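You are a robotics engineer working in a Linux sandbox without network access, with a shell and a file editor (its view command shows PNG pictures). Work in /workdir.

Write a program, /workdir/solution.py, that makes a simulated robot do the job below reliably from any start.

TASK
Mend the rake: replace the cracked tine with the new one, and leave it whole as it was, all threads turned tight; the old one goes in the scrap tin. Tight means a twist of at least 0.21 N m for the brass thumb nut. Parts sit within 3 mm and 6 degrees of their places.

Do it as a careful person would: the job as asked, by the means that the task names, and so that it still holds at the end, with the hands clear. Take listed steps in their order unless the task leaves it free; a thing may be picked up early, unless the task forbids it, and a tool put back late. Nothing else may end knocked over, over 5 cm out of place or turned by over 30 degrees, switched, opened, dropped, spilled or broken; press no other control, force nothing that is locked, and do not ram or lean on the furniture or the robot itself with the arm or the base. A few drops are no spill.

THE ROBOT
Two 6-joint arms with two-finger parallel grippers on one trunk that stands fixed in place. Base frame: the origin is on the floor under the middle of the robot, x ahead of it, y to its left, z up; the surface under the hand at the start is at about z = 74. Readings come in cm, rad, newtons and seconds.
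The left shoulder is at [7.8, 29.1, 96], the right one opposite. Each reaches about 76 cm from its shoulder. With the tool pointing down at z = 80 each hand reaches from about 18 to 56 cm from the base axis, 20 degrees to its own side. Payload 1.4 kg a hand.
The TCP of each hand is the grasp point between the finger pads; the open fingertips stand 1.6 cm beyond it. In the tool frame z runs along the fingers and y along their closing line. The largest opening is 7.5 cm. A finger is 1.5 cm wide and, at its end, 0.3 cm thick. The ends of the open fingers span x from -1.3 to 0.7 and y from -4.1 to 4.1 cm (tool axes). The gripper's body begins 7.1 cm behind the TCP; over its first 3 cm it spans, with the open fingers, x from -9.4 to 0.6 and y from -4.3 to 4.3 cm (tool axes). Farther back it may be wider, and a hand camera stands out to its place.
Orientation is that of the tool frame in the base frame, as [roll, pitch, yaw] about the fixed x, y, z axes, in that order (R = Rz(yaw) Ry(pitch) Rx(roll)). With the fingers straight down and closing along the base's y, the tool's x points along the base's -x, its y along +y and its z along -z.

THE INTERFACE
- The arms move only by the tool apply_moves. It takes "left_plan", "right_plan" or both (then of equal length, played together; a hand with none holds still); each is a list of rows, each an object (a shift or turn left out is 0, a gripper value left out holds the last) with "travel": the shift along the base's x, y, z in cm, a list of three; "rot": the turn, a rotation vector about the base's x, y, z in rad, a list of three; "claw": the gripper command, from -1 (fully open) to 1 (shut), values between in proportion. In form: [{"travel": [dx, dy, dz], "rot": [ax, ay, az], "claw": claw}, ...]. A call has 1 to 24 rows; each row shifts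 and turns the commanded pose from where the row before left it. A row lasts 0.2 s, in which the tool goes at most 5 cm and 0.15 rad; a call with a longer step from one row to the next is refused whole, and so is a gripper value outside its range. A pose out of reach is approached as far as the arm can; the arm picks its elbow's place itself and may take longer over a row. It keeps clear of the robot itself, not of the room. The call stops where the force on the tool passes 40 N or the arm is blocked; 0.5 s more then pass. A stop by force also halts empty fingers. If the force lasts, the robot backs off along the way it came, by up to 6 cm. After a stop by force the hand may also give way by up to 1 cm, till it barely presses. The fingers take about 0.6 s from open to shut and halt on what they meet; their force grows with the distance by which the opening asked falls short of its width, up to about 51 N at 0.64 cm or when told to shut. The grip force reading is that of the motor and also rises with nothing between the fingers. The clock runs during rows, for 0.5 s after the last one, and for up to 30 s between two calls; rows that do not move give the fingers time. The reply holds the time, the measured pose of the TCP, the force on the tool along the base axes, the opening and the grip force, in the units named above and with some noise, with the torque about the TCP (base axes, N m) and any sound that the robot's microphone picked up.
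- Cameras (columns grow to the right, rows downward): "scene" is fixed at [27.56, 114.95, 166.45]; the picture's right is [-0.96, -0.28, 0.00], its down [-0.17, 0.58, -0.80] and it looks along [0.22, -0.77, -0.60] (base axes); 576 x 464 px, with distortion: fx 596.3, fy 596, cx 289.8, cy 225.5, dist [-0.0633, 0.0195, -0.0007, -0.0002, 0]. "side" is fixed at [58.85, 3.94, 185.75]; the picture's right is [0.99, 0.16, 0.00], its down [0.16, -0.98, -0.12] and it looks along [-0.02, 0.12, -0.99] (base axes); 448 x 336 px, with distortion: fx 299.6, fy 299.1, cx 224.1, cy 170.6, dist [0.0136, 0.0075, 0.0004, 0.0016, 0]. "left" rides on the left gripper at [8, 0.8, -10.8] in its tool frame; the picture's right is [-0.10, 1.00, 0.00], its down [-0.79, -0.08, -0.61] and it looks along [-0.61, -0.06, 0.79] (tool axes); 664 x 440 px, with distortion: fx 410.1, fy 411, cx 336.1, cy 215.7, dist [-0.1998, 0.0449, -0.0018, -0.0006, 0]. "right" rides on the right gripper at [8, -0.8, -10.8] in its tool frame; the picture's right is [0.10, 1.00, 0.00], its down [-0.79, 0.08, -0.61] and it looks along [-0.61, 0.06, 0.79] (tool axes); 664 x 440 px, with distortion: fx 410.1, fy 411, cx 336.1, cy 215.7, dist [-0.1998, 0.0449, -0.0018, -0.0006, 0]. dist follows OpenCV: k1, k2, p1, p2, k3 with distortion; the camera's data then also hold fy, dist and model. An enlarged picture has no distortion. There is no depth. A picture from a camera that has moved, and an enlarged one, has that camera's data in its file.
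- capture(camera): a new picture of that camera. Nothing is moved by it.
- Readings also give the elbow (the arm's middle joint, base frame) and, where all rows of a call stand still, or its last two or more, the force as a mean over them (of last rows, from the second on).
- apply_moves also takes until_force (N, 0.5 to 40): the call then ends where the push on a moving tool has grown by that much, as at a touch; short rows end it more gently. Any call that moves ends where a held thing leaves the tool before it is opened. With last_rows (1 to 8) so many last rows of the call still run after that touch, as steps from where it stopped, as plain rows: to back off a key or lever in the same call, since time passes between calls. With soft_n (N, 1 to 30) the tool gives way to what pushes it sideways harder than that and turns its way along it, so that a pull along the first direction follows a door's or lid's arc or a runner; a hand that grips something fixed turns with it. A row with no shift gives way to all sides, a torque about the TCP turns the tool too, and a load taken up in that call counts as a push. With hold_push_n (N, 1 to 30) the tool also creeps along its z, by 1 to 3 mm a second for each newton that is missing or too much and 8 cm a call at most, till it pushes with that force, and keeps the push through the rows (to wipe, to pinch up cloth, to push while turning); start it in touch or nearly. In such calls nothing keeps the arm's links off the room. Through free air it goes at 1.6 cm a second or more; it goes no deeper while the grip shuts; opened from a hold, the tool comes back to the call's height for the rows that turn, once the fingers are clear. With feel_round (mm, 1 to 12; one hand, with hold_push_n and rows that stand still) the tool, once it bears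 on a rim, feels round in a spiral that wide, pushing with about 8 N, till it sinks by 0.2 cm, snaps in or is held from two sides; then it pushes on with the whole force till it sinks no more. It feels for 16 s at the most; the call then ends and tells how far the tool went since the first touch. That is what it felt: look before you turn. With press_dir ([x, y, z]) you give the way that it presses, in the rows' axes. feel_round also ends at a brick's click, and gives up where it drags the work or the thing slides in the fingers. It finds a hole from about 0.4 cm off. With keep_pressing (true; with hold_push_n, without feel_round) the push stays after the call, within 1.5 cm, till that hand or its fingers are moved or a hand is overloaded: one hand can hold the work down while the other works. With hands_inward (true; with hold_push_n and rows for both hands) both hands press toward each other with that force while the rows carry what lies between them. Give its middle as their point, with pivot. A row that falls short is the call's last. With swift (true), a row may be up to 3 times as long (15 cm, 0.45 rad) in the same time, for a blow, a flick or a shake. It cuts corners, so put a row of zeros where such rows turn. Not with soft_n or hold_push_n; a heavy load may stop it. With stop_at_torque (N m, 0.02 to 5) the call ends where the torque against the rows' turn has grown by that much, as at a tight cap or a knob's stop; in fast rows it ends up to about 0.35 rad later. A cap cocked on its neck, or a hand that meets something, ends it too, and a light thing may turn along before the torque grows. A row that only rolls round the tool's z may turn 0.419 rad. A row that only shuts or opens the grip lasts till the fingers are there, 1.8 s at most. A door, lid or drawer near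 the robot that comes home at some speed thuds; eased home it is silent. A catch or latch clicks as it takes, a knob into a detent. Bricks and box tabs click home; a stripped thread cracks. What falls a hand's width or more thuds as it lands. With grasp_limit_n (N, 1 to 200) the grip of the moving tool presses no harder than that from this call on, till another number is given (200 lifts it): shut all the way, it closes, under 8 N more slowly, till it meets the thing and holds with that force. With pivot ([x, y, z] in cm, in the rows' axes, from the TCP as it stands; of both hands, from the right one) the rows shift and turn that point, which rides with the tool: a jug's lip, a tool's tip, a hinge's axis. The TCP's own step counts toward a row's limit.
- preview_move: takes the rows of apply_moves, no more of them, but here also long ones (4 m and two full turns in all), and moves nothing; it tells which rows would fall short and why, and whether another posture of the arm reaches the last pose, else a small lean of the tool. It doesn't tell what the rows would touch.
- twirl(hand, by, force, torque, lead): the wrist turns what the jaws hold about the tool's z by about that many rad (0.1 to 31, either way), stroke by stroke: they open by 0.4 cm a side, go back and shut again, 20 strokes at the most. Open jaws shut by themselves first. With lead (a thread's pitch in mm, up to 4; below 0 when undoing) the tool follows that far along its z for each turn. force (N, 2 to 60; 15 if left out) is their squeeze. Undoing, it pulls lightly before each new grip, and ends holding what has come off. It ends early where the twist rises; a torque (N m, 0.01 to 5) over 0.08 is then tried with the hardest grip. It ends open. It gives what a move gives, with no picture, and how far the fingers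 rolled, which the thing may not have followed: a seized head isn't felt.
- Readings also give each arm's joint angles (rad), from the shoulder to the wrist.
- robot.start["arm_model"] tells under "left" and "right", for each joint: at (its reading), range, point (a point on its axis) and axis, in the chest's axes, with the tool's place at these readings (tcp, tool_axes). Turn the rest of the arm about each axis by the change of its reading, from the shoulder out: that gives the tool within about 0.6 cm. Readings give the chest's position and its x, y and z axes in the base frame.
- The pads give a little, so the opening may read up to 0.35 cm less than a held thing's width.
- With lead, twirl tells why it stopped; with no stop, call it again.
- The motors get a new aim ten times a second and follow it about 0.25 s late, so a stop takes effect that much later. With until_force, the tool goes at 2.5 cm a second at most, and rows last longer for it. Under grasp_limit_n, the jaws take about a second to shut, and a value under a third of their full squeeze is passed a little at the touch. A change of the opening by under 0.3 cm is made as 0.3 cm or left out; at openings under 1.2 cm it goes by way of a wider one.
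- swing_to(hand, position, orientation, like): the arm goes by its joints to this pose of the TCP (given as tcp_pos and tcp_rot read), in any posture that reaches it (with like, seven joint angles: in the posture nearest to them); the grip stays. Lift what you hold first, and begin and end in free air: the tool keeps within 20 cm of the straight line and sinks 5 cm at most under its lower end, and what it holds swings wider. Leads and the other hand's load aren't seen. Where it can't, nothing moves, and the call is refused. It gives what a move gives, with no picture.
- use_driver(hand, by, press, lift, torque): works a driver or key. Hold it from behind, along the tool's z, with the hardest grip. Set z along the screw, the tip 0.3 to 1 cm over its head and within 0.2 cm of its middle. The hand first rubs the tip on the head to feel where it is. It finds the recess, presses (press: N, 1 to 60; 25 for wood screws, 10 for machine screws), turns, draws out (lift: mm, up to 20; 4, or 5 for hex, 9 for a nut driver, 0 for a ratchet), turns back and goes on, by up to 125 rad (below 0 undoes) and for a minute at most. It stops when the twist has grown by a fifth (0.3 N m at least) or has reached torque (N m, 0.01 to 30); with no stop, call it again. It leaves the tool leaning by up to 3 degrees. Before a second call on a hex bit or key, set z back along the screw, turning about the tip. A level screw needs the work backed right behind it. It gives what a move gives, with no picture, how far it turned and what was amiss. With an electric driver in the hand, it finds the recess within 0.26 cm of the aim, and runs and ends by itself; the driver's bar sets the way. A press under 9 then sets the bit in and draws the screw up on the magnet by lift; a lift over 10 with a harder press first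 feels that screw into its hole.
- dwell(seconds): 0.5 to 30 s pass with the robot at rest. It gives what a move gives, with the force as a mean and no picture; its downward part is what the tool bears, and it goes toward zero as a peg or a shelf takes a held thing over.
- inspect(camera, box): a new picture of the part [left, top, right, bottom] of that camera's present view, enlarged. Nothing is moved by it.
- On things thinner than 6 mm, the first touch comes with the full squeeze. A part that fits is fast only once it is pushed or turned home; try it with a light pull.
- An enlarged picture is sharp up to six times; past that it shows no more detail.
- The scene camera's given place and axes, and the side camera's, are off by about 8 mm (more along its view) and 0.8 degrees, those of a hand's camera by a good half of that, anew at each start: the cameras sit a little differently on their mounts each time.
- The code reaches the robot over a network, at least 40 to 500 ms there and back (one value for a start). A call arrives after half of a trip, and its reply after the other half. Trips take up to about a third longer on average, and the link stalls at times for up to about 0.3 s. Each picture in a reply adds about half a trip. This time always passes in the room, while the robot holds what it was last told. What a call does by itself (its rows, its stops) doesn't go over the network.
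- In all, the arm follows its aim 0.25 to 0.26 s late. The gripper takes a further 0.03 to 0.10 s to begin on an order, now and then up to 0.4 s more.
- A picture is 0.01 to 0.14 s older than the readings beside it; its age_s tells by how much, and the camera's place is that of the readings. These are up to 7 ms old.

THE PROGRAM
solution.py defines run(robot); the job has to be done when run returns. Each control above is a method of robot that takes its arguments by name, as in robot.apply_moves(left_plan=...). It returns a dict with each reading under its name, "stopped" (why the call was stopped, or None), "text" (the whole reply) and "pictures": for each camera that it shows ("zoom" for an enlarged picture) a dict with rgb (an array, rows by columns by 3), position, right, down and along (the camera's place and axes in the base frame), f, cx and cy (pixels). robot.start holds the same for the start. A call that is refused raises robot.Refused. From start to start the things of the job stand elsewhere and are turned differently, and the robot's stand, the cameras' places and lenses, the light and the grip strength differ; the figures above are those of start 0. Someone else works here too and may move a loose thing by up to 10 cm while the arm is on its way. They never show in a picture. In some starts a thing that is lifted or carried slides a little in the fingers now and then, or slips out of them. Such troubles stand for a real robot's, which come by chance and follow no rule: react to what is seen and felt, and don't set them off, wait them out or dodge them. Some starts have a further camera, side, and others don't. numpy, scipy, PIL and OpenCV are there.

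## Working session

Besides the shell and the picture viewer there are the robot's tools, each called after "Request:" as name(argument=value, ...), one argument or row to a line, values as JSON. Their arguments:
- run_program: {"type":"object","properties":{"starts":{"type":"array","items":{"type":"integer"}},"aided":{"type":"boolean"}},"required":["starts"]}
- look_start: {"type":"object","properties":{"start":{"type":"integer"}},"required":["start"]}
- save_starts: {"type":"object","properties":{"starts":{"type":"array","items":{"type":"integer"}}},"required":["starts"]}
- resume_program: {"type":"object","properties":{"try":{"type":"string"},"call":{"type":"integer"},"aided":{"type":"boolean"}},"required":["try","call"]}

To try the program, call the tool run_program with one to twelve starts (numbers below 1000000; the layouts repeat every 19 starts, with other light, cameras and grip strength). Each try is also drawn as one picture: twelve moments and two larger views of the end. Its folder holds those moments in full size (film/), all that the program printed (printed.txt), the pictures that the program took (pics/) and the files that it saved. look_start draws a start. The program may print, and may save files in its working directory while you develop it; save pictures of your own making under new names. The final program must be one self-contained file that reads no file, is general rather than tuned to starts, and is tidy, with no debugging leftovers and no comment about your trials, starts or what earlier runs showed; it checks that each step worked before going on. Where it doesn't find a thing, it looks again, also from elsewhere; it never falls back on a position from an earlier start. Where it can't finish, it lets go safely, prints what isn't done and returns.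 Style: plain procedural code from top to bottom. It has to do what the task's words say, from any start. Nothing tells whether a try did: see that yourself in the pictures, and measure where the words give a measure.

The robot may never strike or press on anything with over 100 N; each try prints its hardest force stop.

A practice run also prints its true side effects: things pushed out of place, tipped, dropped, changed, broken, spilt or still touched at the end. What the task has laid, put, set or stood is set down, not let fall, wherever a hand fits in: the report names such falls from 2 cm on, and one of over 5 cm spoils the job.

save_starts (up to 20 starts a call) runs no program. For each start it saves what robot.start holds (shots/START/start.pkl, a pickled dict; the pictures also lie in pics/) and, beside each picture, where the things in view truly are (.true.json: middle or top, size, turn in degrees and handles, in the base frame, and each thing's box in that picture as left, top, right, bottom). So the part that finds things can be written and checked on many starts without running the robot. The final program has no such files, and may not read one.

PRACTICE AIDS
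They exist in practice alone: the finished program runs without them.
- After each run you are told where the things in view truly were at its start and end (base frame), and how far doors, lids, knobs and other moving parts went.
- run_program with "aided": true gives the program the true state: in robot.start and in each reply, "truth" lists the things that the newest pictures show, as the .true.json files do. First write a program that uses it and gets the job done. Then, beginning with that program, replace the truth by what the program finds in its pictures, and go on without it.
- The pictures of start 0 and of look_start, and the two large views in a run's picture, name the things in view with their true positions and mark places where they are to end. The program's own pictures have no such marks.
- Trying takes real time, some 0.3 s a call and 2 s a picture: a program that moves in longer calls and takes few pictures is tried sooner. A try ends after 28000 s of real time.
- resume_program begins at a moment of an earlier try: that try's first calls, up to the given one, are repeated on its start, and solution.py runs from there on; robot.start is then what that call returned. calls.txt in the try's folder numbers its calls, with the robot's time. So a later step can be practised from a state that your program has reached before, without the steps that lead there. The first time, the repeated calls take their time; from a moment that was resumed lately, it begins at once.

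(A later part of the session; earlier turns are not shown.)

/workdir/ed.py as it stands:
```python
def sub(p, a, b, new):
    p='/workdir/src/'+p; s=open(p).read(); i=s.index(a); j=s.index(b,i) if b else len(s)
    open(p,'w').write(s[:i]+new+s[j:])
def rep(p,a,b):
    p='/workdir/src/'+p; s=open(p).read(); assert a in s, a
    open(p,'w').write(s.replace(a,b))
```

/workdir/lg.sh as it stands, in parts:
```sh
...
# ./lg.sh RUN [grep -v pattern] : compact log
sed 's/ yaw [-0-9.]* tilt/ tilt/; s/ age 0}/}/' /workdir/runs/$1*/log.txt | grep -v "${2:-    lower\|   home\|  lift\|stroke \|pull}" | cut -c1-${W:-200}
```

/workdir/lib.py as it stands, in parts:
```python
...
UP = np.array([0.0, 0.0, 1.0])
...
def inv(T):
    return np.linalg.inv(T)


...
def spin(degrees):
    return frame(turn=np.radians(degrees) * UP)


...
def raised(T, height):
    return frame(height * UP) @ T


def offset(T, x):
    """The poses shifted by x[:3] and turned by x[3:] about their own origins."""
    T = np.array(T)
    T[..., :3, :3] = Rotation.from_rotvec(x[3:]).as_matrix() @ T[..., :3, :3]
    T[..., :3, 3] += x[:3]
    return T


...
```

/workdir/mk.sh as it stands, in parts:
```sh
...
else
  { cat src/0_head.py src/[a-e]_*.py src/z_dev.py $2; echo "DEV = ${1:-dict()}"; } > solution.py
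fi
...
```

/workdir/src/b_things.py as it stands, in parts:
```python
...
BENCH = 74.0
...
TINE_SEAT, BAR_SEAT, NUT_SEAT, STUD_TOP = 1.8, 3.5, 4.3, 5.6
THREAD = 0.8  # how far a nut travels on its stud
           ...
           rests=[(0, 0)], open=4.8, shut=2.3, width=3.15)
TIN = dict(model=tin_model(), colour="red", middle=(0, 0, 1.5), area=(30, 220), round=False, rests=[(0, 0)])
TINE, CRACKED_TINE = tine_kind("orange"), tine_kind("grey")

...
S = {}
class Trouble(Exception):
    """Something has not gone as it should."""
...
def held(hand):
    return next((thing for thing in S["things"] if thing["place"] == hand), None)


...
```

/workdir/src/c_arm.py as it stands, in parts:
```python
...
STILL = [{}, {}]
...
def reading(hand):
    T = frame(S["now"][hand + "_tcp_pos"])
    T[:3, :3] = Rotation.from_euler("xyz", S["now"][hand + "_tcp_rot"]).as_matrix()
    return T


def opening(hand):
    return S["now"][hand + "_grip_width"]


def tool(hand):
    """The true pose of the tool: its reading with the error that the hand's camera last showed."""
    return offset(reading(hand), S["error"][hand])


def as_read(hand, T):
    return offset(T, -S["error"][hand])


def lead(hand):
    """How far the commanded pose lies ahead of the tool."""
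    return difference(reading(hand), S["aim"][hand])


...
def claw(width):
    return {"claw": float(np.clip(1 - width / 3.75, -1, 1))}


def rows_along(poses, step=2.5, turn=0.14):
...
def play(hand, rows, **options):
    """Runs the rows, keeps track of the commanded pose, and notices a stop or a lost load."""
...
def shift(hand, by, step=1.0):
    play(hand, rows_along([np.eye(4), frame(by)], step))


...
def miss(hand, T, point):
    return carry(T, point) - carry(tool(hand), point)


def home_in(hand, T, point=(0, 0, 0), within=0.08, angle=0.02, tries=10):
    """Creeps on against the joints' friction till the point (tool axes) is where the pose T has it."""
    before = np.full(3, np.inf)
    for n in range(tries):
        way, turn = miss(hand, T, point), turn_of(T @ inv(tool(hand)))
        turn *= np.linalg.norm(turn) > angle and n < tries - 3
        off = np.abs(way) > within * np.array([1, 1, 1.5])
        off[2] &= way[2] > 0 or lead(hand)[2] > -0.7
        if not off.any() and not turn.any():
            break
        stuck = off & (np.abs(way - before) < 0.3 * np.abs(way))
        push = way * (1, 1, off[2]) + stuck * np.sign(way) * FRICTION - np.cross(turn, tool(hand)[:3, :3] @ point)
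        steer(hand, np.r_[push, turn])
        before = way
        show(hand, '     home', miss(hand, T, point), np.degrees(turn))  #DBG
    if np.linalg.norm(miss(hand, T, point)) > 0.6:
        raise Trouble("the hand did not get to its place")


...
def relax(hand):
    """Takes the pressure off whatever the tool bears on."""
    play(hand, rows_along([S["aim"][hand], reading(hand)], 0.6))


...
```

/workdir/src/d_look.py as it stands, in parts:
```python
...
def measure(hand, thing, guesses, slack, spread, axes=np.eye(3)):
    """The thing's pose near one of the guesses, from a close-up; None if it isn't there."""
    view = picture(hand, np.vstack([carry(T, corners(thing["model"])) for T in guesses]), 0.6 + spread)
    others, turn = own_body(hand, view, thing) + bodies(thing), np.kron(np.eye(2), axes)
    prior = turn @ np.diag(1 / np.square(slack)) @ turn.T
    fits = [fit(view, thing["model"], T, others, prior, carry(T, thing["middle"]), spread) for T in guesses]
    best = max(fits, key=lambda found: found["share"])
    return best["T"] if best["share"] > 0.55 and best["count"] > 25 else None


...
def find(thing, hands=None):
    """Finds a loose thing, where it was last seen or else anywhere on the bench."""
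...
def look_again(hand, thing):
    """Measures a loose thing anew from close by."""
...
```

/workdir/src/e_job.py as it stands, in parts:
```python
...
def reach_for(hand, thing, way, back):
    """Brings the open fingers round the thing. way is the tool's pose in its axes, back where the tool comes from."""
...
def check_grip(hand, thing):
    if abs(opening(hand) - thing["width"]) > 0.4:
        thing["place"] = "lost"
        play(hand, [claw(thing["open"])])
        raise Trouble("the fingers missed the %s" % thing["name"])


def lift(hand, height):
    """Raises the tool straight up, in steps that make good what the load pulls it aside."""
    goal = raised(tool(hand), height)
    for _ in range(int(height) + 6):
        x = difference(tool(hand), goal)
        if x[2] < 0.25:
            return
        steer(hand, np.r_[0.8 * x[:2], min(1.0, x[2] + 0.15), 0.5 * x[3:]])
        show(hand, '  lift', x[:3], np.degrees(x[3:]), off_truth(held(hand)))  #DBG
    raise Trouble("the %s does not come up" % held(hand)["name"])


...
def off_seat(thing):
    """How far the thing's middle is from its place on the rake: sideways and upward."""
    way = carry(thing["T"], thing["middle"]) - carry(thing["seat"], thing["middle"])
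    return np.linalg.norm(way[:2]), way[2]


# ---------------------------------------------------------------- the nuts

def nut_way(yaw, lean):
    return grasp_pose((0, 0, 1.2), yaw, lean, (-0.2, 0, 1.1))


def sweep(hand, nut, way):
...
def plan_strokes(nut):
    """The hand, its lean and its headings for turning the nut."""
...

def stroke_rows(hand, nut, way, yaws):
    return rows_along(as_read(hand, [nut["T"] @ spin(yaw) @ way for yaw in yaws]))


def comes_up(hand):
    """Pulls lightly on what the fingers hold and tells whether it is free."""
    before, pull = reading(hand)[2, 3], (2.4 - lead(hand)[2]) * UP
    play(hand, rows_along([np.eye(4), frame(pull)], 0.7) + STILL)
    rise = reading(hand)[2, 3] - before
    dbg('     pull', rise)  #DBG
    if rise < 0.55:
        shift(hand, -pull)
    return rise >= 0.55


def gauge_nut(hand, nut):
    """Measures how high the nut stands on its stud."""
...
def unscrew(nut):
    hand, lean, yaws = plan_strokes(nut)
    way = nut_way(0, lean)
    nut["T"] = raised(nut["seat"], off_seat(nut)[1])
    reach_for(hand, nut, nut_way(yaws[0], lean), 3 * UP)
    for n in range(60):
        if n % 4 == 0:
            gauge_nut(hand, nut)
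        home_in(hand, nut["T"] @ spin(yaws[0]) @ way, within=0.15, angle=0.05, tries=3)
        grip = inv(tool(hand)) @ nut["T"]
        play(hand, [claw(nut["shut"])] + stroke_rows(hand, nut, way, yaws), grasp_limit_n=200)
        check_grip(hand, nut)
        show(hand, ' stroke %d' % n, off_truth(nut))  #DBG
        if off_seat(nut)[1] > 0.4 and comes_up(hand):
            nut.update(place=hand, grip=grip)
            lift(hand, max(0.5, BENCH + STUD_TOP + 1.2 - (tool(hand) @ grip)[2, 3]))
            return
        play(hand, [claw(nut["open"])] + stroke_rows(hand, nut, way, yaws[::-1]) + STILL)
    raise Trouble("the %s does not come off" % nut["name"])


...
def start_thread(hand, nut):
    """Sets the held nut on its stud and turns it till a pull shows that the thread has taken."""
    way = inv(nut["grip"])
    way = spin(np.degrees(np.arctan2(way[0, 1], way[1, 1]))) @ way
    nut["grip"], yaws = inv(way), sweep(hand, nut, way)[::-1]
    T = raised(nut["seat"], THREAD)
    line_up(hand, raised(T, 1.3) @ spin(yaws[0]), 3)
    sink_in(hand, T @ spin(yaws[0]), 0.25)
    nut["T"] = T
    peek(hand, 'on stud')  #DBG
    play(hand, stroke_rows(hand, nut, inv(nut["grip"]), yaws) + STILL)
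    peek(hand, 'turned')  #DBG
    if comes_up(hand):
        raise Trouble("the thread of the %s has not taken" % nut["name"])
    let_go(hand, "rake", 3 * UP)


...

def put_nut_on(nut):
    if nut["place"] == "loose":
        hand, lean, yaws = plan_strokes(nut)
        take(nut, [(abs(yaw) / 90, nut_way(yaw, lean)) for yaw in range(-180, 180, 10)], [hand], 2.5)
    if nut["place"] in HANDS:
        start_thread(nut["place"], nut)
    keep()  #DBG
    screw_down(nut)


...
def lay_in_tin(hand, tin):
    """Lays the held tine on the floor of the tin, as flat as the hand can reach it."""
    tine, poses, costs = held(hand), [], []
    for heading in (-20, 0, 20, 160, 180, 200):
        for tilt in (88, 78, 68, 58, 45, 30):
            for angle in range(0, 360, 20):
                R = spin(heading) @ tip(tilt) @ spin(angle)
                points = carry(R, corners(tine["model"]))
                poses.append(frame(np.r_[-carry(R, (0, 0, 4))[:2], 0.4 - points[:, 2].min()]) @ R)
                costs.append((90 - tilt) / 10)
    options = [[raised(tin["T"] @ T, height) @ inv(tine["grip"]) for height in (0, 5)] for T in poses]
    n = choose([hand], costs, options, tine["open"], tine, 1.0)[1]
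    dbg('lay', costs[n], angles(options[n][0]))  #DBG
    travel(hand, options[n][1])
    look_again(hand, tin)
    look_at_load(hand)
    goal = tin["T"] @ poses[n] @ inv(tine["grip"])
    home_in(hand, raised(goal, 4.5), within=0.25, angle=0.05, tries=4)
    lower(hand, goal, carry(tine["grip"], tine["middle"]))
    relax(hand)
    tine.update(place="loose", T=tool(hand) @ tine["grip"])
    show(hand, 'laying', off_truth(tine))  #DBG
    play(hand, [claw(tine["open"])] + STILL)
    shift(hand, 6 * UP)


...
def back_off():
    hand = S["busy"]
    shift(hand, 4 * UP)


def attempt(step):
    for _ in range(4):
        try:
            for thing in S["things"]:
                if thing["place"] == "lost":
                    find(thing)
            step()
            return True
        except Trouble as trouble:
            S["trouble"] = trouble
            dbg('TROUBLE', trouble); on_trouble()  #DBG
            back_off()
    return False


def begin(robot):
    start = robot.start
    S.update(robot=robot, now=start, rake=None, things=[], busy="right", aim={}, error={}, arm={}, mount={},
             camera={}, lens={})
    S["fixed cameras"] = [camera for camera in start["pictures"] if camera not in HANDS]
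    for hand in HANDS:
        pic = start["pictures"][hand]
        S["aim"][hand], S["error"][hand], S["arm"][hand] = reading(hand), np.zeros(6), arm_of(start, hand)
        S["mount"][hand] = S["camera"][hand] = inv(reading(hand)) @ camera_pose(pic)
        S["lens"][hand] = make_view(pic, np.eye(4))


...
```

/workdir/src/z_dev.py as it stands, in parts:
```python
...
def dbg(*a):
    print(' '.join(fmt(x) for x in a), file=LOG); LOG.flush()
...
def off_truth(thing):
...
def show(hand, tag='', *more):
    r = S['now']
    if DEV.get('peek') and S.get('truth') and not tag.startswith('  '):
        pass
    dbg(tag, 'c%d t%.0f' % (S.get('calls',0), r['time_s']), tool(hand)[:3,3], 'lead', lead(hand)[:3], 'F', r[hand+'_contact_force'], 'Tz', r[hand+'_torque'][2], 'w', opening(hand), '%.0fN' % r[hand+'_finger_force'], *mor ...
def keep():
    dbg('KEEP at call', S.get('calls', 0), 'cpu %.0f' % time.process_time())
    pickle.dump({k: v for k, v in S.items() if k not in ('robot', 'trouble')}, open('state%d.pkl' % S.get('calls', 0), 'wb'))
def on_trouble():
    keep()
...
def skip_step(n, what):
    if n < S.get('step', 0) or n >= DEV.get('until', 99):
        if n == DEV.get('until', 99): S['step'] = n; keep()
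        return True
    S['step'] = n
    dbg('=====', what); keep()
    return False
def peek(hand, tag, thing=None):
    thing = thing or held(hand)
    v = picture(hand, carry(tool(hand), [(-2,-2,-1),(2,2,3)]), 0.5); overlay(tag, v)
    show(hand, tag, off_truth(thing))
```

```bash
cd /workdir
python3 - <<'E'
from ed import *
rep('c_arm.py','''    if np.linalg.norm(miss(hand, T, point)) > 0.6:''','''    if np.linalg.norm(miss(hand, T, point)) > 1.0:''')
rep('c_arm.py','push = way * (1, 1, off[2]) + stuck','push = 0.8 * way * (1, 1, off[2]) + stuck')
sub('e_job.py','def stroke_rows(','def comes_up(','''def stroke(hand, nut, way, to):
    """Rows that swing the hand round the nut's axis to that heading."""
    turn = inv(nut["T"]) @ offset(S["aim"][hand], S["error"][hand]) @ inv(way)
    now = np.degrees(np.arctan2(turn[1, 0], turn[0, 0]))
    yaws = np.linspace(now, to, int(abs(to - now) / 7.5) + 2)
    return rows_along(as_read(hand, [nut["T"] @ spin(yaw) @ way for yaw in yaws]))


def grip_nut(hand, nut, way, yaw):
    home_in(hand, nut["T"] @ spin(yaw) @ way, within=0.15, angle=0.05, tries=4)
    play(hand, [claw(nut["shut"])], grasp_limit_n=200)
    check_grip(hand, nut)


''')
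sub('e_job.py','''        home_in(hand, nut["T"] @ spin(yaws[0]) @ way, within=0.15, angle=0.05, tries=3)
        grip = inv''','''    raise Trouble("the %s does not come off"''','''        grip_nut(hand, nut, way, yaws[0])
        grip = inv(tool(hand)) @ nut["T"]
        play(hand, stroke(hand, nut, way, yaws[-1]))
        show(hand, ' stroke %d' % n, off_truth(nut))  #DBG
        if off_seat(nut)[1] > THREAD - 0.3 and comes_up(hand):
            nut.update(place=hand, grip=grip)
            lift(hand, BENCH + STUD_TOP + 1.0 - (tool(hand) @ grip)[2, 3])
            return
        play(hand, [claw(nut["open"])] + stroke(hand, nut, way, yaws[0]) + STILL)
''')
sub('e_job.py','''    nut["T"] = T
    peek(hand, 'on stud')''','def put_nut_on','''    nut.update(place="rake", T=T)
    play(hand, stroke(hand, nut, inv(nut["grip"]), yaws[-1]) + STILL)
    if comes_up(hand):
        nut["place"] = hand
        raise Trouble("the thread of the %s has not taken" % nut["name"])
    relax(hand)
    play(hand, [claw(nut["open"])])
    shift(hand, 3 * UP)


def pull_tight(hand, nut, way, yaws):
    """Turns the gripped nut on in small steps till it is tight; gives the greatest twist that was read."""
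    twist = 0.0
    for yaw in np.arange(yaws[0], max(yaws[-1], yaws[0] - 45), -4)[1:]:
        twist = max(twist, play(hand, stroke(hand, nut, way, yaw) + 2 * STILL)[hand + "_torque"][2])
        show(hand, '  tighten', yaw, twist)  #DBG
        if twist > TWIST:
            break
    return twist


def screw_down(nut):
    hand, lean, yaws = plan_strokes(nut)
    way, yaws, snug, twists = nut_way(0, lean), yaws[::-1], False, []
    nut["T"] = raised(nut["seat"], off_seat(nut)[1])
    reach_for(hand, nut, nut_way(yaws[0], lean), 3 * UP)
    for n in range(60):
        if n % 3 == 0 or snug:
            gauge_nut(hand, nut)
        if twists and off_seat(nut)[1] < 0.2 and max(twists) > (TWIST if len(twists) < 4 else LEAST_TWIST):
            dbg('tight', twists, off_truth(nut))  #DBG
            shift(hand, 3 * UP)
            return
        grip_nut(hand, nut, way, yaws[0])
        if snug and off_seat(nut)[1] < 0.2:
            twists.append(pull_tight(hand, nut, way, yaws))
        else:
            snug = play(hand, stroke(hand, nut, way, yaws[-1]), stop_at_torque=0.2)["stopped"]
        show(hand, ' stroke %d' % n, off_truth(nut))  #DBG
        play(hand, [claw(nut["open"])] + stroke(hand, nut, way, yaws[0]) + STILL)
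    raise Trouble("the %s does not get tight" % nut["name"])


''')
rep('e_job.py','''# ---------------------------------------------------------------- the nuts
''','''# ---------------------------------------------------------------- the nuts

# Twist (N m) to aim for, and the least that will do: the 0.21 asked for plus the wrist's friction in the reading.
TWIST, LEAST_TWIST = 0.46, 0.36

''')
rep('e_job.py','''    hand = S["busy"]
    shift(hand, 4 * UP)
''','''    hand = S["busy"]
    if not held(hand) and S["now"][hand + "_finger_force"] > 10:
        play(hand, [claw(opening(hand) + 1.0)])
    shift(hand, 3 * UP)
''')
sub('e_job.py','def attempt(','def begin(','''def attempt(step):
    for n in range(6):
        try:
            if n:
                back_off()
            for thing in S["things"]:
                if thing["place"] == "lost":
                    find(thing)
            step()
            return True
        except Trouble as trouble:
            S["trouble"] = trouble
            dbg('TROUBLE', trouble); on_trouble()  #DBG
    return False


''')
rep('e_job.py','''    goal = raised(tool(hand), height)
    for _ in range(int(height) + 6):''','''    goal = raised(tool(hand), height)
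    for _ in range(int(height) + 8):''')
rep('e_job.py','''    look_again(hand, tin)
''','''    look_again(hand, tin)
''')
rep('d_look.py','best["share"] > 0.55 and best["count"] > 25','best["share"] > thing.get("share", 0.55) and best["count"] > 20')
rep('b_things.py','round=False, rests=[(0, 0)])\nTINE','round=False, rests=[(0, 0)],\n           share=0.4)\nTINE')
rep('z_dev.py',"""            dbg('=====', what); keep()""" if 0 else "    dbg('=====', what); keep()","    dbg('=====', what); keep()")
E
./mk.sh "dict(shots=0)"
```

```text
1502 solution.py
```

Request:
run_program(
  starts=[0,2,3,4],
  aided=true,
)

```text
start 0: the program ran to its end; ended at 1538 s after 789 calls; force stops 0; side effects: none; picture: runs/024_start0/film.png
truly, at the start (base frame, cm): tine middle [49.5, 10.6, 79.8], turned -90.0 degrees; tine middle [49.5, 7.8, 79.8], turned -90.0 degrees; tine middle [49.5, 5.0, 79.8], turned -90.0 degrees; tine middle [40.9, -12.8, 78.8], turned -108.0 degrees; tine middle [49.5, -0.6, 79.8], turned -90.0 degrees; keeper bar middle [49.5, 5.0, 77.9], turned -90.0 degrees; brass thumb nut middle [49.5, 15.0, 79.1], turned -90.0 degrees; brass thumb nut middle [49.5, -5.0, 79.1], turned -90.0 degrees; cracked tine middle [49.5, 2.2, 79.8], turned -90.0 degrees; rake scrap top [58.5, -21.0, 74.4], turned -90.0 degrees; tine block middle [38.7, -19.9, 75.0], turned -108.0 degrees; bar rest middle [48.5, 35.0, 74.7], turned -90.0 degrees; scrap tin middle [58.5, -21.0, 75.5], turned -90.0 degrees
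truly, at the end (base frame, cm): tine middle [49.5, 10.5, 79.8], turned -89.0 degrees; tine middle [49.5, 7.7, 79.8], turned -89.0 degrees; tine middle [49.5, 4.9, 79.8], turned -89.0 degrees; tine middle [49.5, 2.2, 79.8], turned -105.0 degrees; tine middle [49.5, -0.7, 79.8], turned -89.0 degrees; keeper bar middle [49.5, 4.9, 77.9], turned -90.0 degrees; brass thumb nut middle [49.5, 15.0, 79.1], turned -90.0 degrees; brass thumb nut middle [49.5, -5.0, 79.1], turned -21.0 degrees; cracked tine middle [58.8, -21.4, 75.1], turned 159.0 degrees; rake scrap top [58.6, -21.0, 74.4], turned -90.0 degrees; bar rest middle [48.5, 35.0, 74.7], turned -90.0 degrees; tine block middle [38.7, -19.9, 75.0], turned -108.0 degrees; scrap tin middle [58.6, -21.0, 75.5], turned -90.0 degrees

start 2: the program ran to its end; ended at 1335 s after 786 calls; force stops 0; side effects: rake nut2 is still touched; picture: runs/024_start2/film.png
truly, at the start (base frame, cm): tine middle [49.5, 10.6, 79.8], turned -90.0 degrees; tine middle [49.5, 7.8, 79.8], turned -90.0 degrees; tine middle [49.5, 5.0, 79.8], turned -90.0 degrees; tine middle [35.9, -12.4, 78.8], turned -86.0 degrees; tine middle [49.5, -0.6, 79.8], turned -90.0 degrees; keeper bar middle [49.5, 5.0, 77.9], turned -90.0 degrees; brass thumb nut middle [49.5, 15.0, 79.1], turned -90.0 degrees; brass thumb nut middle [49.5, -5.0, 79.1], turned -90.0 degrees; cracked tine middle [49.5, 2.2, 79.8], turned -90.0 degrees; rake scrap top [58.0, -8.7, 74.4], turned -92.0 degrees; tine block middle [36.5, -19.8, 75.0], turned -86.0 degrees; bar rest middle [48.5, 35.0, 74.7], turned -90.0 degrees; scrap tin middle [58.0, -8.7, 75.5], turned -92.0 degrees
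truly, at the end (base frame, cm): tine middle [49.5, 10.5, 79.8], turned -89.0 degrees; tine middle [49.5, 7.7, 79.8], turned -90.0 degrees; tine middle [49.5, 4.9, 79.8], turned -90.0 degrees; tine middle [49.5, 2.2, 79.8], turned -135.0 degrees; tine middle [49.5, -0.7, 79.8], turned -90.0 degrees; keeper bar middle [49.4, 4.9, 77.9], turned -90.0 degrees; brass thumb nut middle [49.5, 15.0, 79.1], turned -82.0 degrees; brass thumb nut middle [30.0, -35.2, 91.5], turned -101.0 degrees; cracked tine middle [58.6, -10.4, 75.1], turned -179.0 degrees; rake scrap top [58.0, -8.7, 74.4], turned -92.0 degrees; tine block middle [36.6, -20.0, 75.0], turned -87.0 degrees; bar rest middle [48.5, 35.0, 74.7], turned -90.0 degrees; scrap tin middle [58.0, -8.7, 75.5], turned -92.0 degrees
Not done (the hand's camera does not make out the rake and the right nut): screw the right nut tight.

start 3: the program ran to its end; ended at 1450 s after 698 calls; force stops 0; side effects: none; picture: runs/024_start3/film.png
truly, at the start (base frame, cm): tine middle [49.5, 10.6, 79.8], turned -90.0 degrees; tine middle [49.5, 7.8, 79.8], turned -90.0 degrees; tine middle [49.5, 5.0, 79.8], turned -90.0 degrees; tine middle [42.1, -14.1, 78.8], turned -85.0 degrees; tine middle [49.5, -0.6, 79.8], turned -90.0 degrees; keeper bar middle [49.5, 5.0, 77.9], turned -90.0 degrees; brass thumb nut middle [49.5, 15.0, 79.1], turned -90.0 degrees; brass thumb nut middle [49.5, -5.0, 79.1], turned -90.0 degrees; cracked tine middle [49.5, 2.2, 79.8], turned -90.0 degrees; rake scrap top [58.5, -21.0, 74.4], turned -90.0 degrees; tine block middle [42.8, -21.5, 75.0], turned -85.0 degrees; bar rest middle [48.5, 35.0, 74.7], turned -90.0 degrees; scrap tin middle [58.5, -21.0, 75.5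], turned -90.0 degrees
truly, at the end (base frame, cm): tine middle [49.5, 10.6, 79.8], turned -90.0 degrees; tine middle [49.5, 7.8, 79.8], turned -90.0 degrees; tine middle [49.5, 5.0, 79.8], turned -90.0 degrees; tine middle [49.5, 2.2, 79.8], turned -105.0 degrees; tine middle [49.5, -0.6, 79.8], turned -91.0 degrees; keeper bar middle [49.6, 5.0, 77.9], turned -90.0 degrees; brass thumb nut middle [49.5, 15.0, 79.1], turned -72.0 degrees; brass thumb nut middle [49.5, -5.0, 79.1], turned -39.0 degrees; cracked tine middle [57.7, -21.7, 75.1], turned 179.0 degrees; rake scrap top [58.5, -21.0, 74.4], turned -90.0 degrees; bar rest middle [48.5, 35.0, 74.7], turned -90.0 degrees; tine block middle [42.7, -21.5, 75.0], turned -84.0 degrees; scrap tin middle [58.5, -21.0, 75.5], turned -90.0 degrees

start 4: the program ran to its end; ended at 1785 s after 823 calls; force stops 0; side effects: none; picture: runs/024_start4/film.png
truly, at the start (base frame, cm): tine middle [49.5, 10.6, 79.8], turned -90.0 degrees; tine middle [49.5, 7.8, 79.8], turned -90.0 degrees; tine middle [49.5, 5.0, 79.8], turned -90.0 degrees; tine middle [37.2, -11.0, 78.8], turned -68.0 degrees; tine middle [49.5, -0.6, 79.8], turned -90.0 degrees; keeper bar middle [49.5, 5.0, 77.9], turned -90.0 degrees; brass thumb nut middle [49.5, 15.0, 79.1], turned -90.0 degrees; brass thumb nut middle [49.5, -5.0, 79.1], turned -90.0 degrees; cracked tine middle [49.5, 2.2, 79.8], turned -90.0 degrees; rake scrap top [58.5, -21.0, 74.4], turned -90.0 degrees; tine block middle [40.1, -18.0, 75.0], turned -68.0 degrees; scrap tin middle [58.5, -21.0, 75.5], turned -90.0 degrees; bar rest middle [48.5, 35.0, 74.7], turned -90.0 degrees
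truly, at the end (base frame, cm): tine middle [49.5, 10.6, 79.8], turned -90.0 degrees; tine middle [49.5, 7.8, 79.8], turned -90.0 degrees; tine middle [49.5, 5.0, 79.8], turned -90.0 degrees; tine middle [49.4, 2.2, 79.8], turned -105.0 degrees; tine middle [49.5, -0.6, 79.8], turned -90.0 degrees; keeper bar middle [49.4, 5.0, 77.9], turned -90.0 degrees; brass thumb nut middle [49.5, 15.0, 79.1], turned -52.0 degrees; brass thumb nut middle [49.5, -5.0, 79.1], turned -37.0 degrees; cracked tine middle [58.6, -21.2, 75.1], turned 158.0 degrees; rake scrap top [58.6, -20.9, 74.4], turned -90.0 degrees; bar rest middle [48.5, 35.0, 74.7], turned -90.0 degrees; tine block middle [39.9, -17.9, 75.0], turned -67.0 degrees; scrap tin middle [58.6, -20.9, 75.5], turned -90.0 degrees
```

```bash
cd /workdir
cat > sm.sh <<'E'
#!/bin/bash
# ./sm.sh RUN : events only
for d in /workdir/runs/$1*; do echo "#### $d"; grep "TROUBLE\|=====\|   call\|^tight\|^sunk\|^rake\|^lay \|^take\|^strokes" $d/log.txt | grep -v "torque grew" | sed 's/ lead.*[0-9]N//; s/{true.*//; s/; the commanded.*//' | uniq | cut -c1-${W:-150}; done
E
chmod +x sm.sh; ./sm.sh 024
```

```text
#### /workdir/runs/024_start0
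===== find the rake, the new tine and the tin
rake [49.73 5.36 74.00] [0.00 0.00 0.12] ([-0.00 0.13 0.85 -0.79 -2.48 -0.77] [0.00 -0.13 -0.07 -0.26 1.62 -0.76])
===== take the right nut off
strokes right 20 -7 112
===== take the left nut off
strokes left 20 -112 7
===== take the keeper bar off
take keeper bar left ([49.73 5.95 79.17] yaw -89.88 lean 25.00)
===== put the cracked tine in the tin
take cracked tine right ([49.10 2.56 80.81] yaw 0.12 lean 45.00)
lay 3.20 ([58.51 -20.92 77.73] yaw -99.17 lean 18.63)
===== set the new tine in
take new tine right ([40.61 -12.41 79.80] yaw -1.10 lean 45.08)
sunk c378 t751 [49.08 2.65 80.74] (0 0) -0.07 [-0.13 -0.08 0.07] 
===== put the keeper bar back
take keeper bar left ([34.96 16.05 75.57] yaw -89.91 lean 24.86)
TROUBLE the keeper bar is not where it was
take keeper bar left ([36.96 20.82 75.64] yaw -90.60 lean 25.18)
sunk c456 t867 [49.67 6.28 79.42] (0 0) 0.07 [-0.07 -0.00 -0.07] 
===== screw the left nut tight
strokes left 20 -112 7
take left nut left ([40.64 14.80 76.07] yaw 69.77 lean 19.95)
sunk c497 t930 [48.95 15.30 81.31] (0 0) 0.04 [0.05 0.01 -0.04] 
strokes left 20 -112 7
tight (0.54) 
===== screw the right nut tight
strokes right 20 -7 112
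take right nut right ([41.07 -5.23 76.10] yaw 124.09 lean 20.75)
sunk c643 t1231 [49.94 -5.29 81.73] (0 0) 0.46 [-0.09 0.09 -0.46] 
sunk c658 t1249 [50.07 -5.27 81.71] (-0.15 0) 0.42 [-0.24 0.13 -0.42] 
sunk c670 t1262 [49.84 -4.97 81.61] (0.15 0) 0.30 [0.00 -0.16 -0.30] 
sunk c682 t1276 [49.82 -5.12 81.09] (0 0) -0.17 [0.04 0.01 0.17] 
strokes right 20 -7 112
tight (0.47) 
#### /workdir/runs/024_start2
===== find the rake, the new tine and the tin
rake [49.37 5.55 74.00] [0.00 0.00 -1.20] ([-0.01 1.02 -0.34 -0.71 3.14 -0.29] [0.01 -1.02 -1.33 -3.52 4.46 -3.90])
===== take the right nut off
strokes right 20 0 112
===== take the left nut off
strokes left 20 -112 7
===== take the keeper bar off
take keeper bar left ([49.38 6.15 79.17] yaw -91.20 lean 25.00)
===== put the cracked tine in the tin
take cracked tine right ([48.67 2.77 80.81] yaw -1.20 lean 45.00)
lay 2.20 ([57.55 -8.92 77.27] yaw -92.82 lean 23.26)
===== set the new tine in
take new tine right ([35.91 -12.82 79.29] yaw 49.74 lean 45.13)
sunk c390 t733 [48.64 2.78 80.83] (0 0) 0.03 [-0.14 -0.07 -0.03] 
===== put the keeper bar back
take keeper bar left ([34.86 16.44 75.72] yaw -89.96 lean 24.65)
sunk c447 t808 [49.48 6.23 79.23] (0 0) -0.09 [-0.05 -0.02 0.09] 
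===== screw the left nut tight
strokes left 20 -112 7
take left nut left ([40.44 15.14 76.50] yaw 72.98 lean 20.12)
sunk c497 t879 [48.82 15.46 81.10] (0 0) -0.10 [-0.05 0.07 0.10] 
strokes left 20 -112 7
tight (0.51) 
===== screw the right nut tight
strokes right 20 0 112
take right nut right ([40.43 -3.61 75.99] yaw 112.82 lean 20.72)
sunk c624 t1151 [49.35 -4.80 83.12] (0 0) 1.88 [-0.01 0.00 -1.88] 
sunk c636 t1165 [49.50 -4.85 83.21] (-0.15 0) 1.94 [-0.17 0.08 -1.94] 
sunk c650 t1181 [49.42 -4.54 83.36] (0.15 0) 2.15 [-0.06 -0.22 -2.15] 
sunk c659 t1191 [49.28 -4.69 83.32] (0 0) 2.06 [0.04 -0.07 -2.06] 
sunk c673 t1207 [49.26 -4.75 83.34] (0 0.15) 2.11 [0.10 -0.04 -2.11] 
sunk c683 t1218 [49.50 -4.75 83.31] (0 -0.15) 2.07 [-0.10 -0.02 -2.07] 
sunk c693 t1229 [49.71 -4.90 83.33] (-0.30 0) 2.13 [-0.36 0.11 -2.13] 
sunk c705 t1242 [49.37 -4.39 83.34] (0.30 0) 2.13 [-0.04 -0.39 -2.13] 
sunk c714 t1252 [49.32 -5.03 83.28] (-0.20 0.20) 2.10 [-0.01 0.23 -2.09] 
sunk c731 t1272 [49.65 -4.87 83.26] (-0.20 -0.20) 2.08 [-0.27 0.04 -2.09] 
sunk c744 t1286 [49.12 -4.70 83.22] (0.20 0.20) 2.05 [0.27 -0.10 -2.05] 
sunk c755 t1298 [49.44 -4.49 82.75] (0.20 -0.20) 1.58 [-0.11 -0.29 -1.58] 
TROUBLE the right nut does not go into its place
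TROUBLE the hand's camera does not make out the rake and the right nut
#### /workdir/runs/024_start3
===== find the rake, the new tine and the tin
rake [49.57 4.92 74.00] [0.00 0.00 -0.74] ([-0.00 0.46 -0.52 1.79 3.14 -1.37] [0.00 -0.46 -0.11 -4.03 -0.34 1.37])
===== take the right nut off
strokes right 20 0 112
===== take the left nut off
strokes left 20 -112 7
===== take the keeper bar off
take keeper bar left ([49.58 5.51 79.17] yaw -90.74 lean 25.00)
===== put the cracked tine in the tin
take cracked tine right ([48.90 2.13 80.81] yaw -0.74 lean 45.00)
lay 2.20 ([58.21 -21.80 77.23] yaw -90.72 lean 23.58)
===== set the new tine in
take new tine right ([41.39 -14.11 79.68] yaw 5.80 lean 45.11)
sunk c362 t748 [49.01 2.10 80.66] (0 0) -0.10 [-0.15 -0.07 0.10] 
===== put the keeper bar back
take keeper bar left ([34.86 15.82 75.52] yaw -90.22 lean 24.49)
sunk c412 t820 [49.59 5.72 81.37] (0 0) 1.94 [-0.04 0.02 -1.94] 
sunk c433 t847 [49.62 5.54 79.20] (-0.15 0) -0.19 [-0.08 0.03 0.19] 
===== screw the left nut tight
strokes left 20 -112 7
take left nut left ([40.38 14.58 76.42] yaw 65.12 lean 19.39)
sunk c471 t908 [49.09 14.89 81.17] (0 0) -0.13 [0.09 -0.01 0.13] 
strokes left 20 -112 7
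tight (0.49) 
===== screw the right nut tight
strokes right 20 0 112
take right nut right ([40.70 -5.61 76.17] yaw 112.31 lean 19.96)
sunk c598 t1195 [49.54 -5.58 81.17] (0 0) -0.18 [0.03 -0.03 0.18] 
strokes right 20 -7 112
tight (0.51) 
#### /workdir/runs/024_start4
===== find the rake, the new tine and the tin
rake [49.59 4.89 74.00] [0.00 0.00 0.50] ([-0.00 -0.02 0.01 2.33 -0.99 1.15] [0.00 0.02 0.49 0.46 -2.09 2.28])
===== take the right nut off
strokes right 20 -7 105
===== take the left nut off
strokes left 20 -112 7
===== take the keeper bar off
take keeper bar left ([49.59 5.48 79.17] yaw -89.50 lean 25.00)
===== put the cracked tine in the tin
take cracked tine right ([48.98 2.09 80.81] yaw 0.50 lean 45.00)
lay 3.20 ([58.48 -21.26 77.64] yaw -98.79 lean 19.85)
===== set the new tine in
take new tine right ([36.83 -11.61 79.99] yaw 39.19 lean 44.92)
sunk c370 t844 [48.95 2.05 80.71] (0 0) -0.06 [-0.07 -0.07 0.06] 
===== put the keeper bar back
take keeper bar left ([34.73 15.41 75.56] yaw -90.00 lean 24.93)
sunk c432 t943 [49.74 5.51 79.38] (0 0) 0.06 [-0.08 0.04 -0.06] 
===== screw the left nut tight
strokes left 20 -112 7
take left nut left ([40.39 14.30 76.17] yaw 74.11 lean 19.76)
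sunk c474 t1020 [48.89 14.77 81.33] (0 0) -0.03 [0.05 0.07 0.03] 
strokes left 20 -112 7
tight (0.51) 
===== screw the right nut tight
strokes right 20 -7 112
take right nut right ([40.86 -3.47 76.23] yaw 106.57 lean 19.90)
TROUBLE the hand's camera does not make out the rake and the right nut
sunk c627 t1372 [50.03 -5.69 81.90] (0 0) 0.79 [-0.03 -0.09 -0.79] 
sunk c639 t1389 [50.20 -5.93 81.74] (-0.15 0) 0.58 [-0.11 0.08 -0.58] 
sunk c652 t1407 [50.06 -5.68 81.64] (0.15 0) 0.47 [0.00 -0.12 -0.47] 
sunk c664 t1424 [50.20 -5.72 81.52] (0 0) 0.40 [-0.17 -0.04 -0.40] 
sunk c674 t1438 [49.97 -5.82 81.45] (0 0.15) 0.30 [0.13 0.04 -0.30] 
sunk c683 t1450 [50.24 -5.69 81.53] (0 -0.15) 0.40 [-0.21 -0.09 -0.41] 
sunk c693 t1464 [50.21 -6.05 81.59] (-0.30 0) 0.44 [-0.18 0.28 -0.44] 
sunk c712 t1491 [49.85 -5.47 81.12] (0.30 0) -0.03 [0.19 -0.30 0.03] 
strokes right 20 -14 105
tight (0.51) 
```

```bash
cd /workdir && awk '/screw the right nut/{f=1} f' runs/024_start2/log.txt | sed 's/ yaw [-0-9.]* tilt/ tilt/; s/ Tz [-0-9.]* w [0-9.]* [0-9]*N//' | grep -v "  lift" | cut -c1-200 | sed -n 1,62p
```

```text
===== screw the right nut tight
KEEP at call 596 cpu 20
strokes right 20 0 112
take right nut right ([40.43 -3.61 75.99] yaw 112.82 lean 20.72)
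      [103 locate] share 0.69 n 47 x [0.25 -0.22 -0.68] [0.56 -0.47 0.23]
      [104 look_again] share 0.95 n 192 x [0.32 0.18 -0.04] [-0.54 -0.18 1.35]
     home c603 t1126 [40.68 -3.26 79.21] lead [-0.21 0.05 -0.22] F (0.40 -0.70 1.30) [0.08 -0.15 -0.25] [0.20 -0.32 1.72]
     home c604 t1128 [40.74 -3.33 79.04] lead [-0.21 -0.00 -0.25] F (-0.10 -0.10 0.30) [0.02 -0.08 -0.08] [-0.00 -0.00 -0.00]
     home c606 t1130 [40.69 -3.36 75.95] lead [-0.22 -0.05 -0.16] F (0.50 -0.20 0.00) [0.07 -0.05 0.01] [-0.00 0.00 -0.00]
reached c606 t1130 [40.69 -3.36 75.95] lead [-0.22 -0.05 -0.16] F (0.50 -0.20 0.00) right nut [0.07 -0.05 0.01] {true [40.6, -4.1, 74.8] tilt 0 err [0.26 0.48 -0.16] tilt 1 age 4}
      [105 locate] share 0.87 n 50 x [0.55 0.12 -0.09] [0.11 -0.78 0.50]
      [106 look_at_load] share 0.93 n 185 x [-0.06 -0.09 -0.02] [0.38 0.41 -0.11]
hover c614 t1140 [45.67 -4.82 83.14] lead [0.09 -0.06 0.10] F (-3.90 -1.00 -0.70) (True True) {true [45.8, -5.2, 82.0] tilt 2 err [-0.00 0.02 -0.16] tilt 1 age 0}
     home c615 t1141 [46.39 -4.64 82.60] lead [-0.05 -0.11 0.17] F (0.60 0.40 -0.20) [-0.00 -0.01 -0.05] [0.00 -0.00 0.00]
      [107 locate] share 0.60 n 30 x [0.15 -0.01 -0.18] [0.12 0.76 0.97]
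      [108 locate] share 0.72 n 38 x [-0.27 0.67 -1.71] [0.41 2.53 0.06]
      [109 look_at_load] share 0.92 n 184 x [-0.01 0.04 0.01] [-0.05 0.20 0.19]
hover c618 t1143 [49.56 -5.39 84.33] lead [-0.03 -0.08 0.17] F (-6.00 -2.80 -1.60) (True True) {true [49.4, -5.0, 81.5] tilt 1 err [0.35 -0.62 1.53] tilt 2 age 0}
     home c619 t1145 [49.43 -5.00 83.27] lead [-0.05 0.02 -0.20] F (-2.80 -1.00 0.20) [-0.08 0.22 -0.73] [0.69 1.57 0.19]
     home c620 t1146 [49.45 -4.92 83.22] lead [-0.13 0.12 -0.73] F (2.50 1.00 3.30) [-0.10 0.14 -0.68] [0.00 0.00 0.00]
     home c621 t1148 [49.40 -4.85 83.25] lead [-0.26 0.16 -0.76] F (2.40 1.70 2.30) [-0.06 0.07 -0.71] [-0.00 0.00 0.00]
    lower c622 t1149 [49.36 -4.80 83.20] lead [-0.26 0.16 -1.38] F (1.50 0.90 5.10) 0.67 0.05 -0.18 [-0.04 0.01 -1.96]
    lower c623 t1150 [49.35 -4.80 83.15] lead [-0.27 0.16 -1.98] F (-1.20 -1.20 6.20) 0.65 0.05 0.42 [-0.02 0.01 -1.91]
    lower c624 t1151 [49.35 -4.80 83.12] lead [-0.27 0.16 -2.21] F (-2.90 -2.20 7.00) 0.64 0.03 1.03 [-0.01 0.00 -1.88]
sunk c624 t1151 [49.35 -4.80 83.12] lead [-0.27 0.16 -2.21] F (-2.90 -2.20 7.00) (0 0) 1.88 [-0.01 0.00 -1.88] {true [49.4, -5.0, 81.5] tilt 1 err [0.11 -0.01 0.33] tilt 1 age 6}
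      [110 locate] share 0.68 n 31 x [0.04 0.19 -0.19] [0.32 0.91 0.04]
      [111 locate] share 0.76 n 33 x [0.05 0.21 -0.43] [0.91 1.43 -0.14]
      [112 look_at_load] share 0.93 n 184 x [0.01 -0.03 -0.03] [-0.52 -0.32 0.05]
hover c630 t1157 [49.16 -4.81 84.05] lead [0.02 0.10 0.57] F (-0.90 -1.60 -1.20) (False True) {true [49.0, -4.6, 81.2] tilt 3 err [0.31 -0.47 1.53] tilt 1 age 0}
     home c631 t1159 [49.36 -4.80 84.26] lead [0.02 0.03 0.12] F (-2.50 -2.10 -2.20) [0.03 -0.08 -0.51] [0.00 -0.00 0.00]
     home c632 t1160 [49.31 -4.93 83.77] lead [0.09 -0.01 0.20] F (1.10 1.00 0.20) [0.09 0.05 -0.02] [0.00 0.00 0.00]
     home c633 t1161 [49.39 -4.85 83.87] lead [0.08 -0.05 0.10] F (-2.80 -1.40 -0.90) [0.00 -0.03 -0.12] [0.00 0.00 0.00]
    lower c634 t1162 [49.52 -4.87 83.29] lead [-0.05 -0.05 -0.18] F (2.90 2.00 1.20) 0.86 0.58 0 [-0.14 -0.03 -2.02]
    lower c635 t1164 [49.48 -4.89 83.26] lead [-0.11 -0.05 -0.40] F (-2.30 0.50 1.40) 0.25 0.03 0.22 [-0.10 -0.02 -1.99]
    lower c636 t1165 [49.50 -4.85 83.21] lead [-0.13 -0.09 -1.01] F (1.10 1.00 3.70) 0.66 0.05 0.83 [-0.12 -0.06 -1.94]
sunk c636 t1165 [49.50 -4.85 83.21] lead [-0.13 -0.09 -1.01] F (1.10 1.00 3.70) (-0.15 0) 1.94 [-0.17 0.08 -1.94] {true [49.0, -4.6, 81.2] tilt 3 err [0.66 -0.48 0.69] tilt 1 age 6}
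      [113 locate] share 0.71 n 36 x [-0.10 0.13 -0.17] [0.65 0.41 0.03]
      [114 look_at_load] share 0.92 n 184 x [-0.03 -0.01 0.05] [-0.52 -0.30 0.11]
hover c640 t1168 [49.53 -4.94 84.08] lead [-0.12 -0.09 0.22] F (-2.40 -1.40 -0.50) (True True) {true [49.2, -4.5, 81.1] tilt 3 err [0.46 -0.71 1.71] tilt 1 age 0}
     home c641 t1170 [49.33 -4.71 83.83] lead [-0.07 -0.06 0.21] F (1.60 0.60 -0.50) [-0.00 0.11 -0.08] [1.23 0.67 -0.17]
     home c642 t1171 [49.33 -4.71 83.84] lead [-0.07 0.03 0.20] F (-2.70 -1.30 -0.20) [-0.01 0.11 -0.09] [0.00 0.00 -0.00]
     home c643 t1172 [49.38 -4.58 83.93] lead [-0.13 0.09 0.11] F (-2.80 -0.90 -0.20) [-0.06 -0.02 -0.18] [0.00 0.00 -0.00]
     home c644 t1173 [49.37 -4.59 83.88] lead [-0.17 0.08 0.02] F (1.70 1.10 0.70) [-0.05 -0.01 -0.13] [0.00 0.00 -0.00]
     home c645 t1174 [49.20 -4.63 83.63] lead [-0.04 0.11 0.17] F (1.20 -0.30 -0.10) [0.13 0.03 0.12] [0.00 0.00 -0.00]
     home c646 t1175 [49.34 -4.59 83.61] lead [-0.08 0.09 0.29] F (2.60 0.90 -0.40) [-0.02 -0.01 0.14] [0.00 -0.00 -0.00]
     home c647 t1177 [49.26 -4.64 83.77] lead [-0.01 0.13 0.49] F (-1.80 -2.00 -1.30) [0.07 0.04 -0.02] [0.00 0.00 0.00]
    lower c648 t1178 [49.46 -4.58 83.48] lead [-0.16 0.10 -0.07] F (0.20 0.00 -0.30) 0.85 0.29 -0.24 [-0.14 -0.03 -2.27]
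    lower c649 t1179 [49.48 -4.59 83.42] lead [-0.28 0.09 -0.77] F (0.40 1.00 1.90) 0.76 0.06 0.46 [-0.17 -0.03 -2.21]
    lower c650 t1181 [49.42 -4.54 83.36] lead [-0.22 0.04 -1.45] F (-3.00 -2.00 4.00) 0.74 0.06 1.13 [-0.12 -0.08 -2.15]
sunk c650 t1181 [49.42 -4.54 83.36] lead [-0.22 0.04 -1.45] F (-3.00 -2.00 4.00) (0.15 0) 2.15 [-0.06 -0.22 -2.15] {true [49.2, -4.5, 81.1] tilt 3 err [0.35 -0.28 1.00] tilt 1 age 10}
      [115 locate] share 0.59 n 31 x [0.00 0.05 0.03] [0.64 -0.17 -0.16]
      [116 locate] share 0.58 n 31 x [0.02 -0.04 0.03] [1.21 -0.04 -0.25]
      [117 look_at_load] share 0.92 n 182 x [0.06 -0.01 -0.05] [-0.73 -0.32 0.06]
hover c655 t1185 [49.37 -4.53 84.26] lead [-0.07 0.15 0.29] F (6.30 3.20 0.00) (False True) {true [49.1, -4.1, 81.2] tilt 3 err [0.44 -0.69 1.75] tilt 1 age 0}
     home c656 t1187 [49.31 -4.69 83.92] lead [-0.06 0.15 0.43] F (1.60 1.50 0.30) [0.02 -0.04 0.09] [0.00 0.00 -0.00]
    lower c657 t1188 [49.32 -4.66 83.44] lead [-0.06 0.09 0.02] F (6.30 3.80 1.60) 0.89 0.48 -0.39 [-0.00 -0.07 -2.18]
    lower c658 t1189 [49.29 -4.64 83.40] lead [-0.03 0.02 -0.67] F (4.10 0.80 2.50) 0.73 0.04 0.30 [0.02 -0.12 -2.14]
    lower c659 t1191 [49.28 -4.69 83.32] lead [-0.02 0.07 -1.30] F (-8.30 -3.60 2.70) 0.71 0.08 0.93 [0.04 -0.07 -2.06]
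sunk c659 t1191 [49.28 -4.69 83.32] lead [-0.02 0.07 -1.30] F (-8.30 -3.60 2.70) (0 0) 2.06 [0.04 -0.07 -2.06] {true [49.1, -4.1, 81.2] tilt 3 err [0.36 -0.83 0.81] tilt 1 age 4}
      [118 locate] share 0.54 n 27 x [0.07 -0.02 -0.12] [0.33 0.27 -0.32]
      [119 locate] share 0.57 n 29 x [0.13 -0.11 -0.21] [1.24 0.77 -0.50]
      [120 look_at_load] share 0.93 n 184 x [-0.04 0.02 0.03] [-0.30 -0.32 0.01]
```

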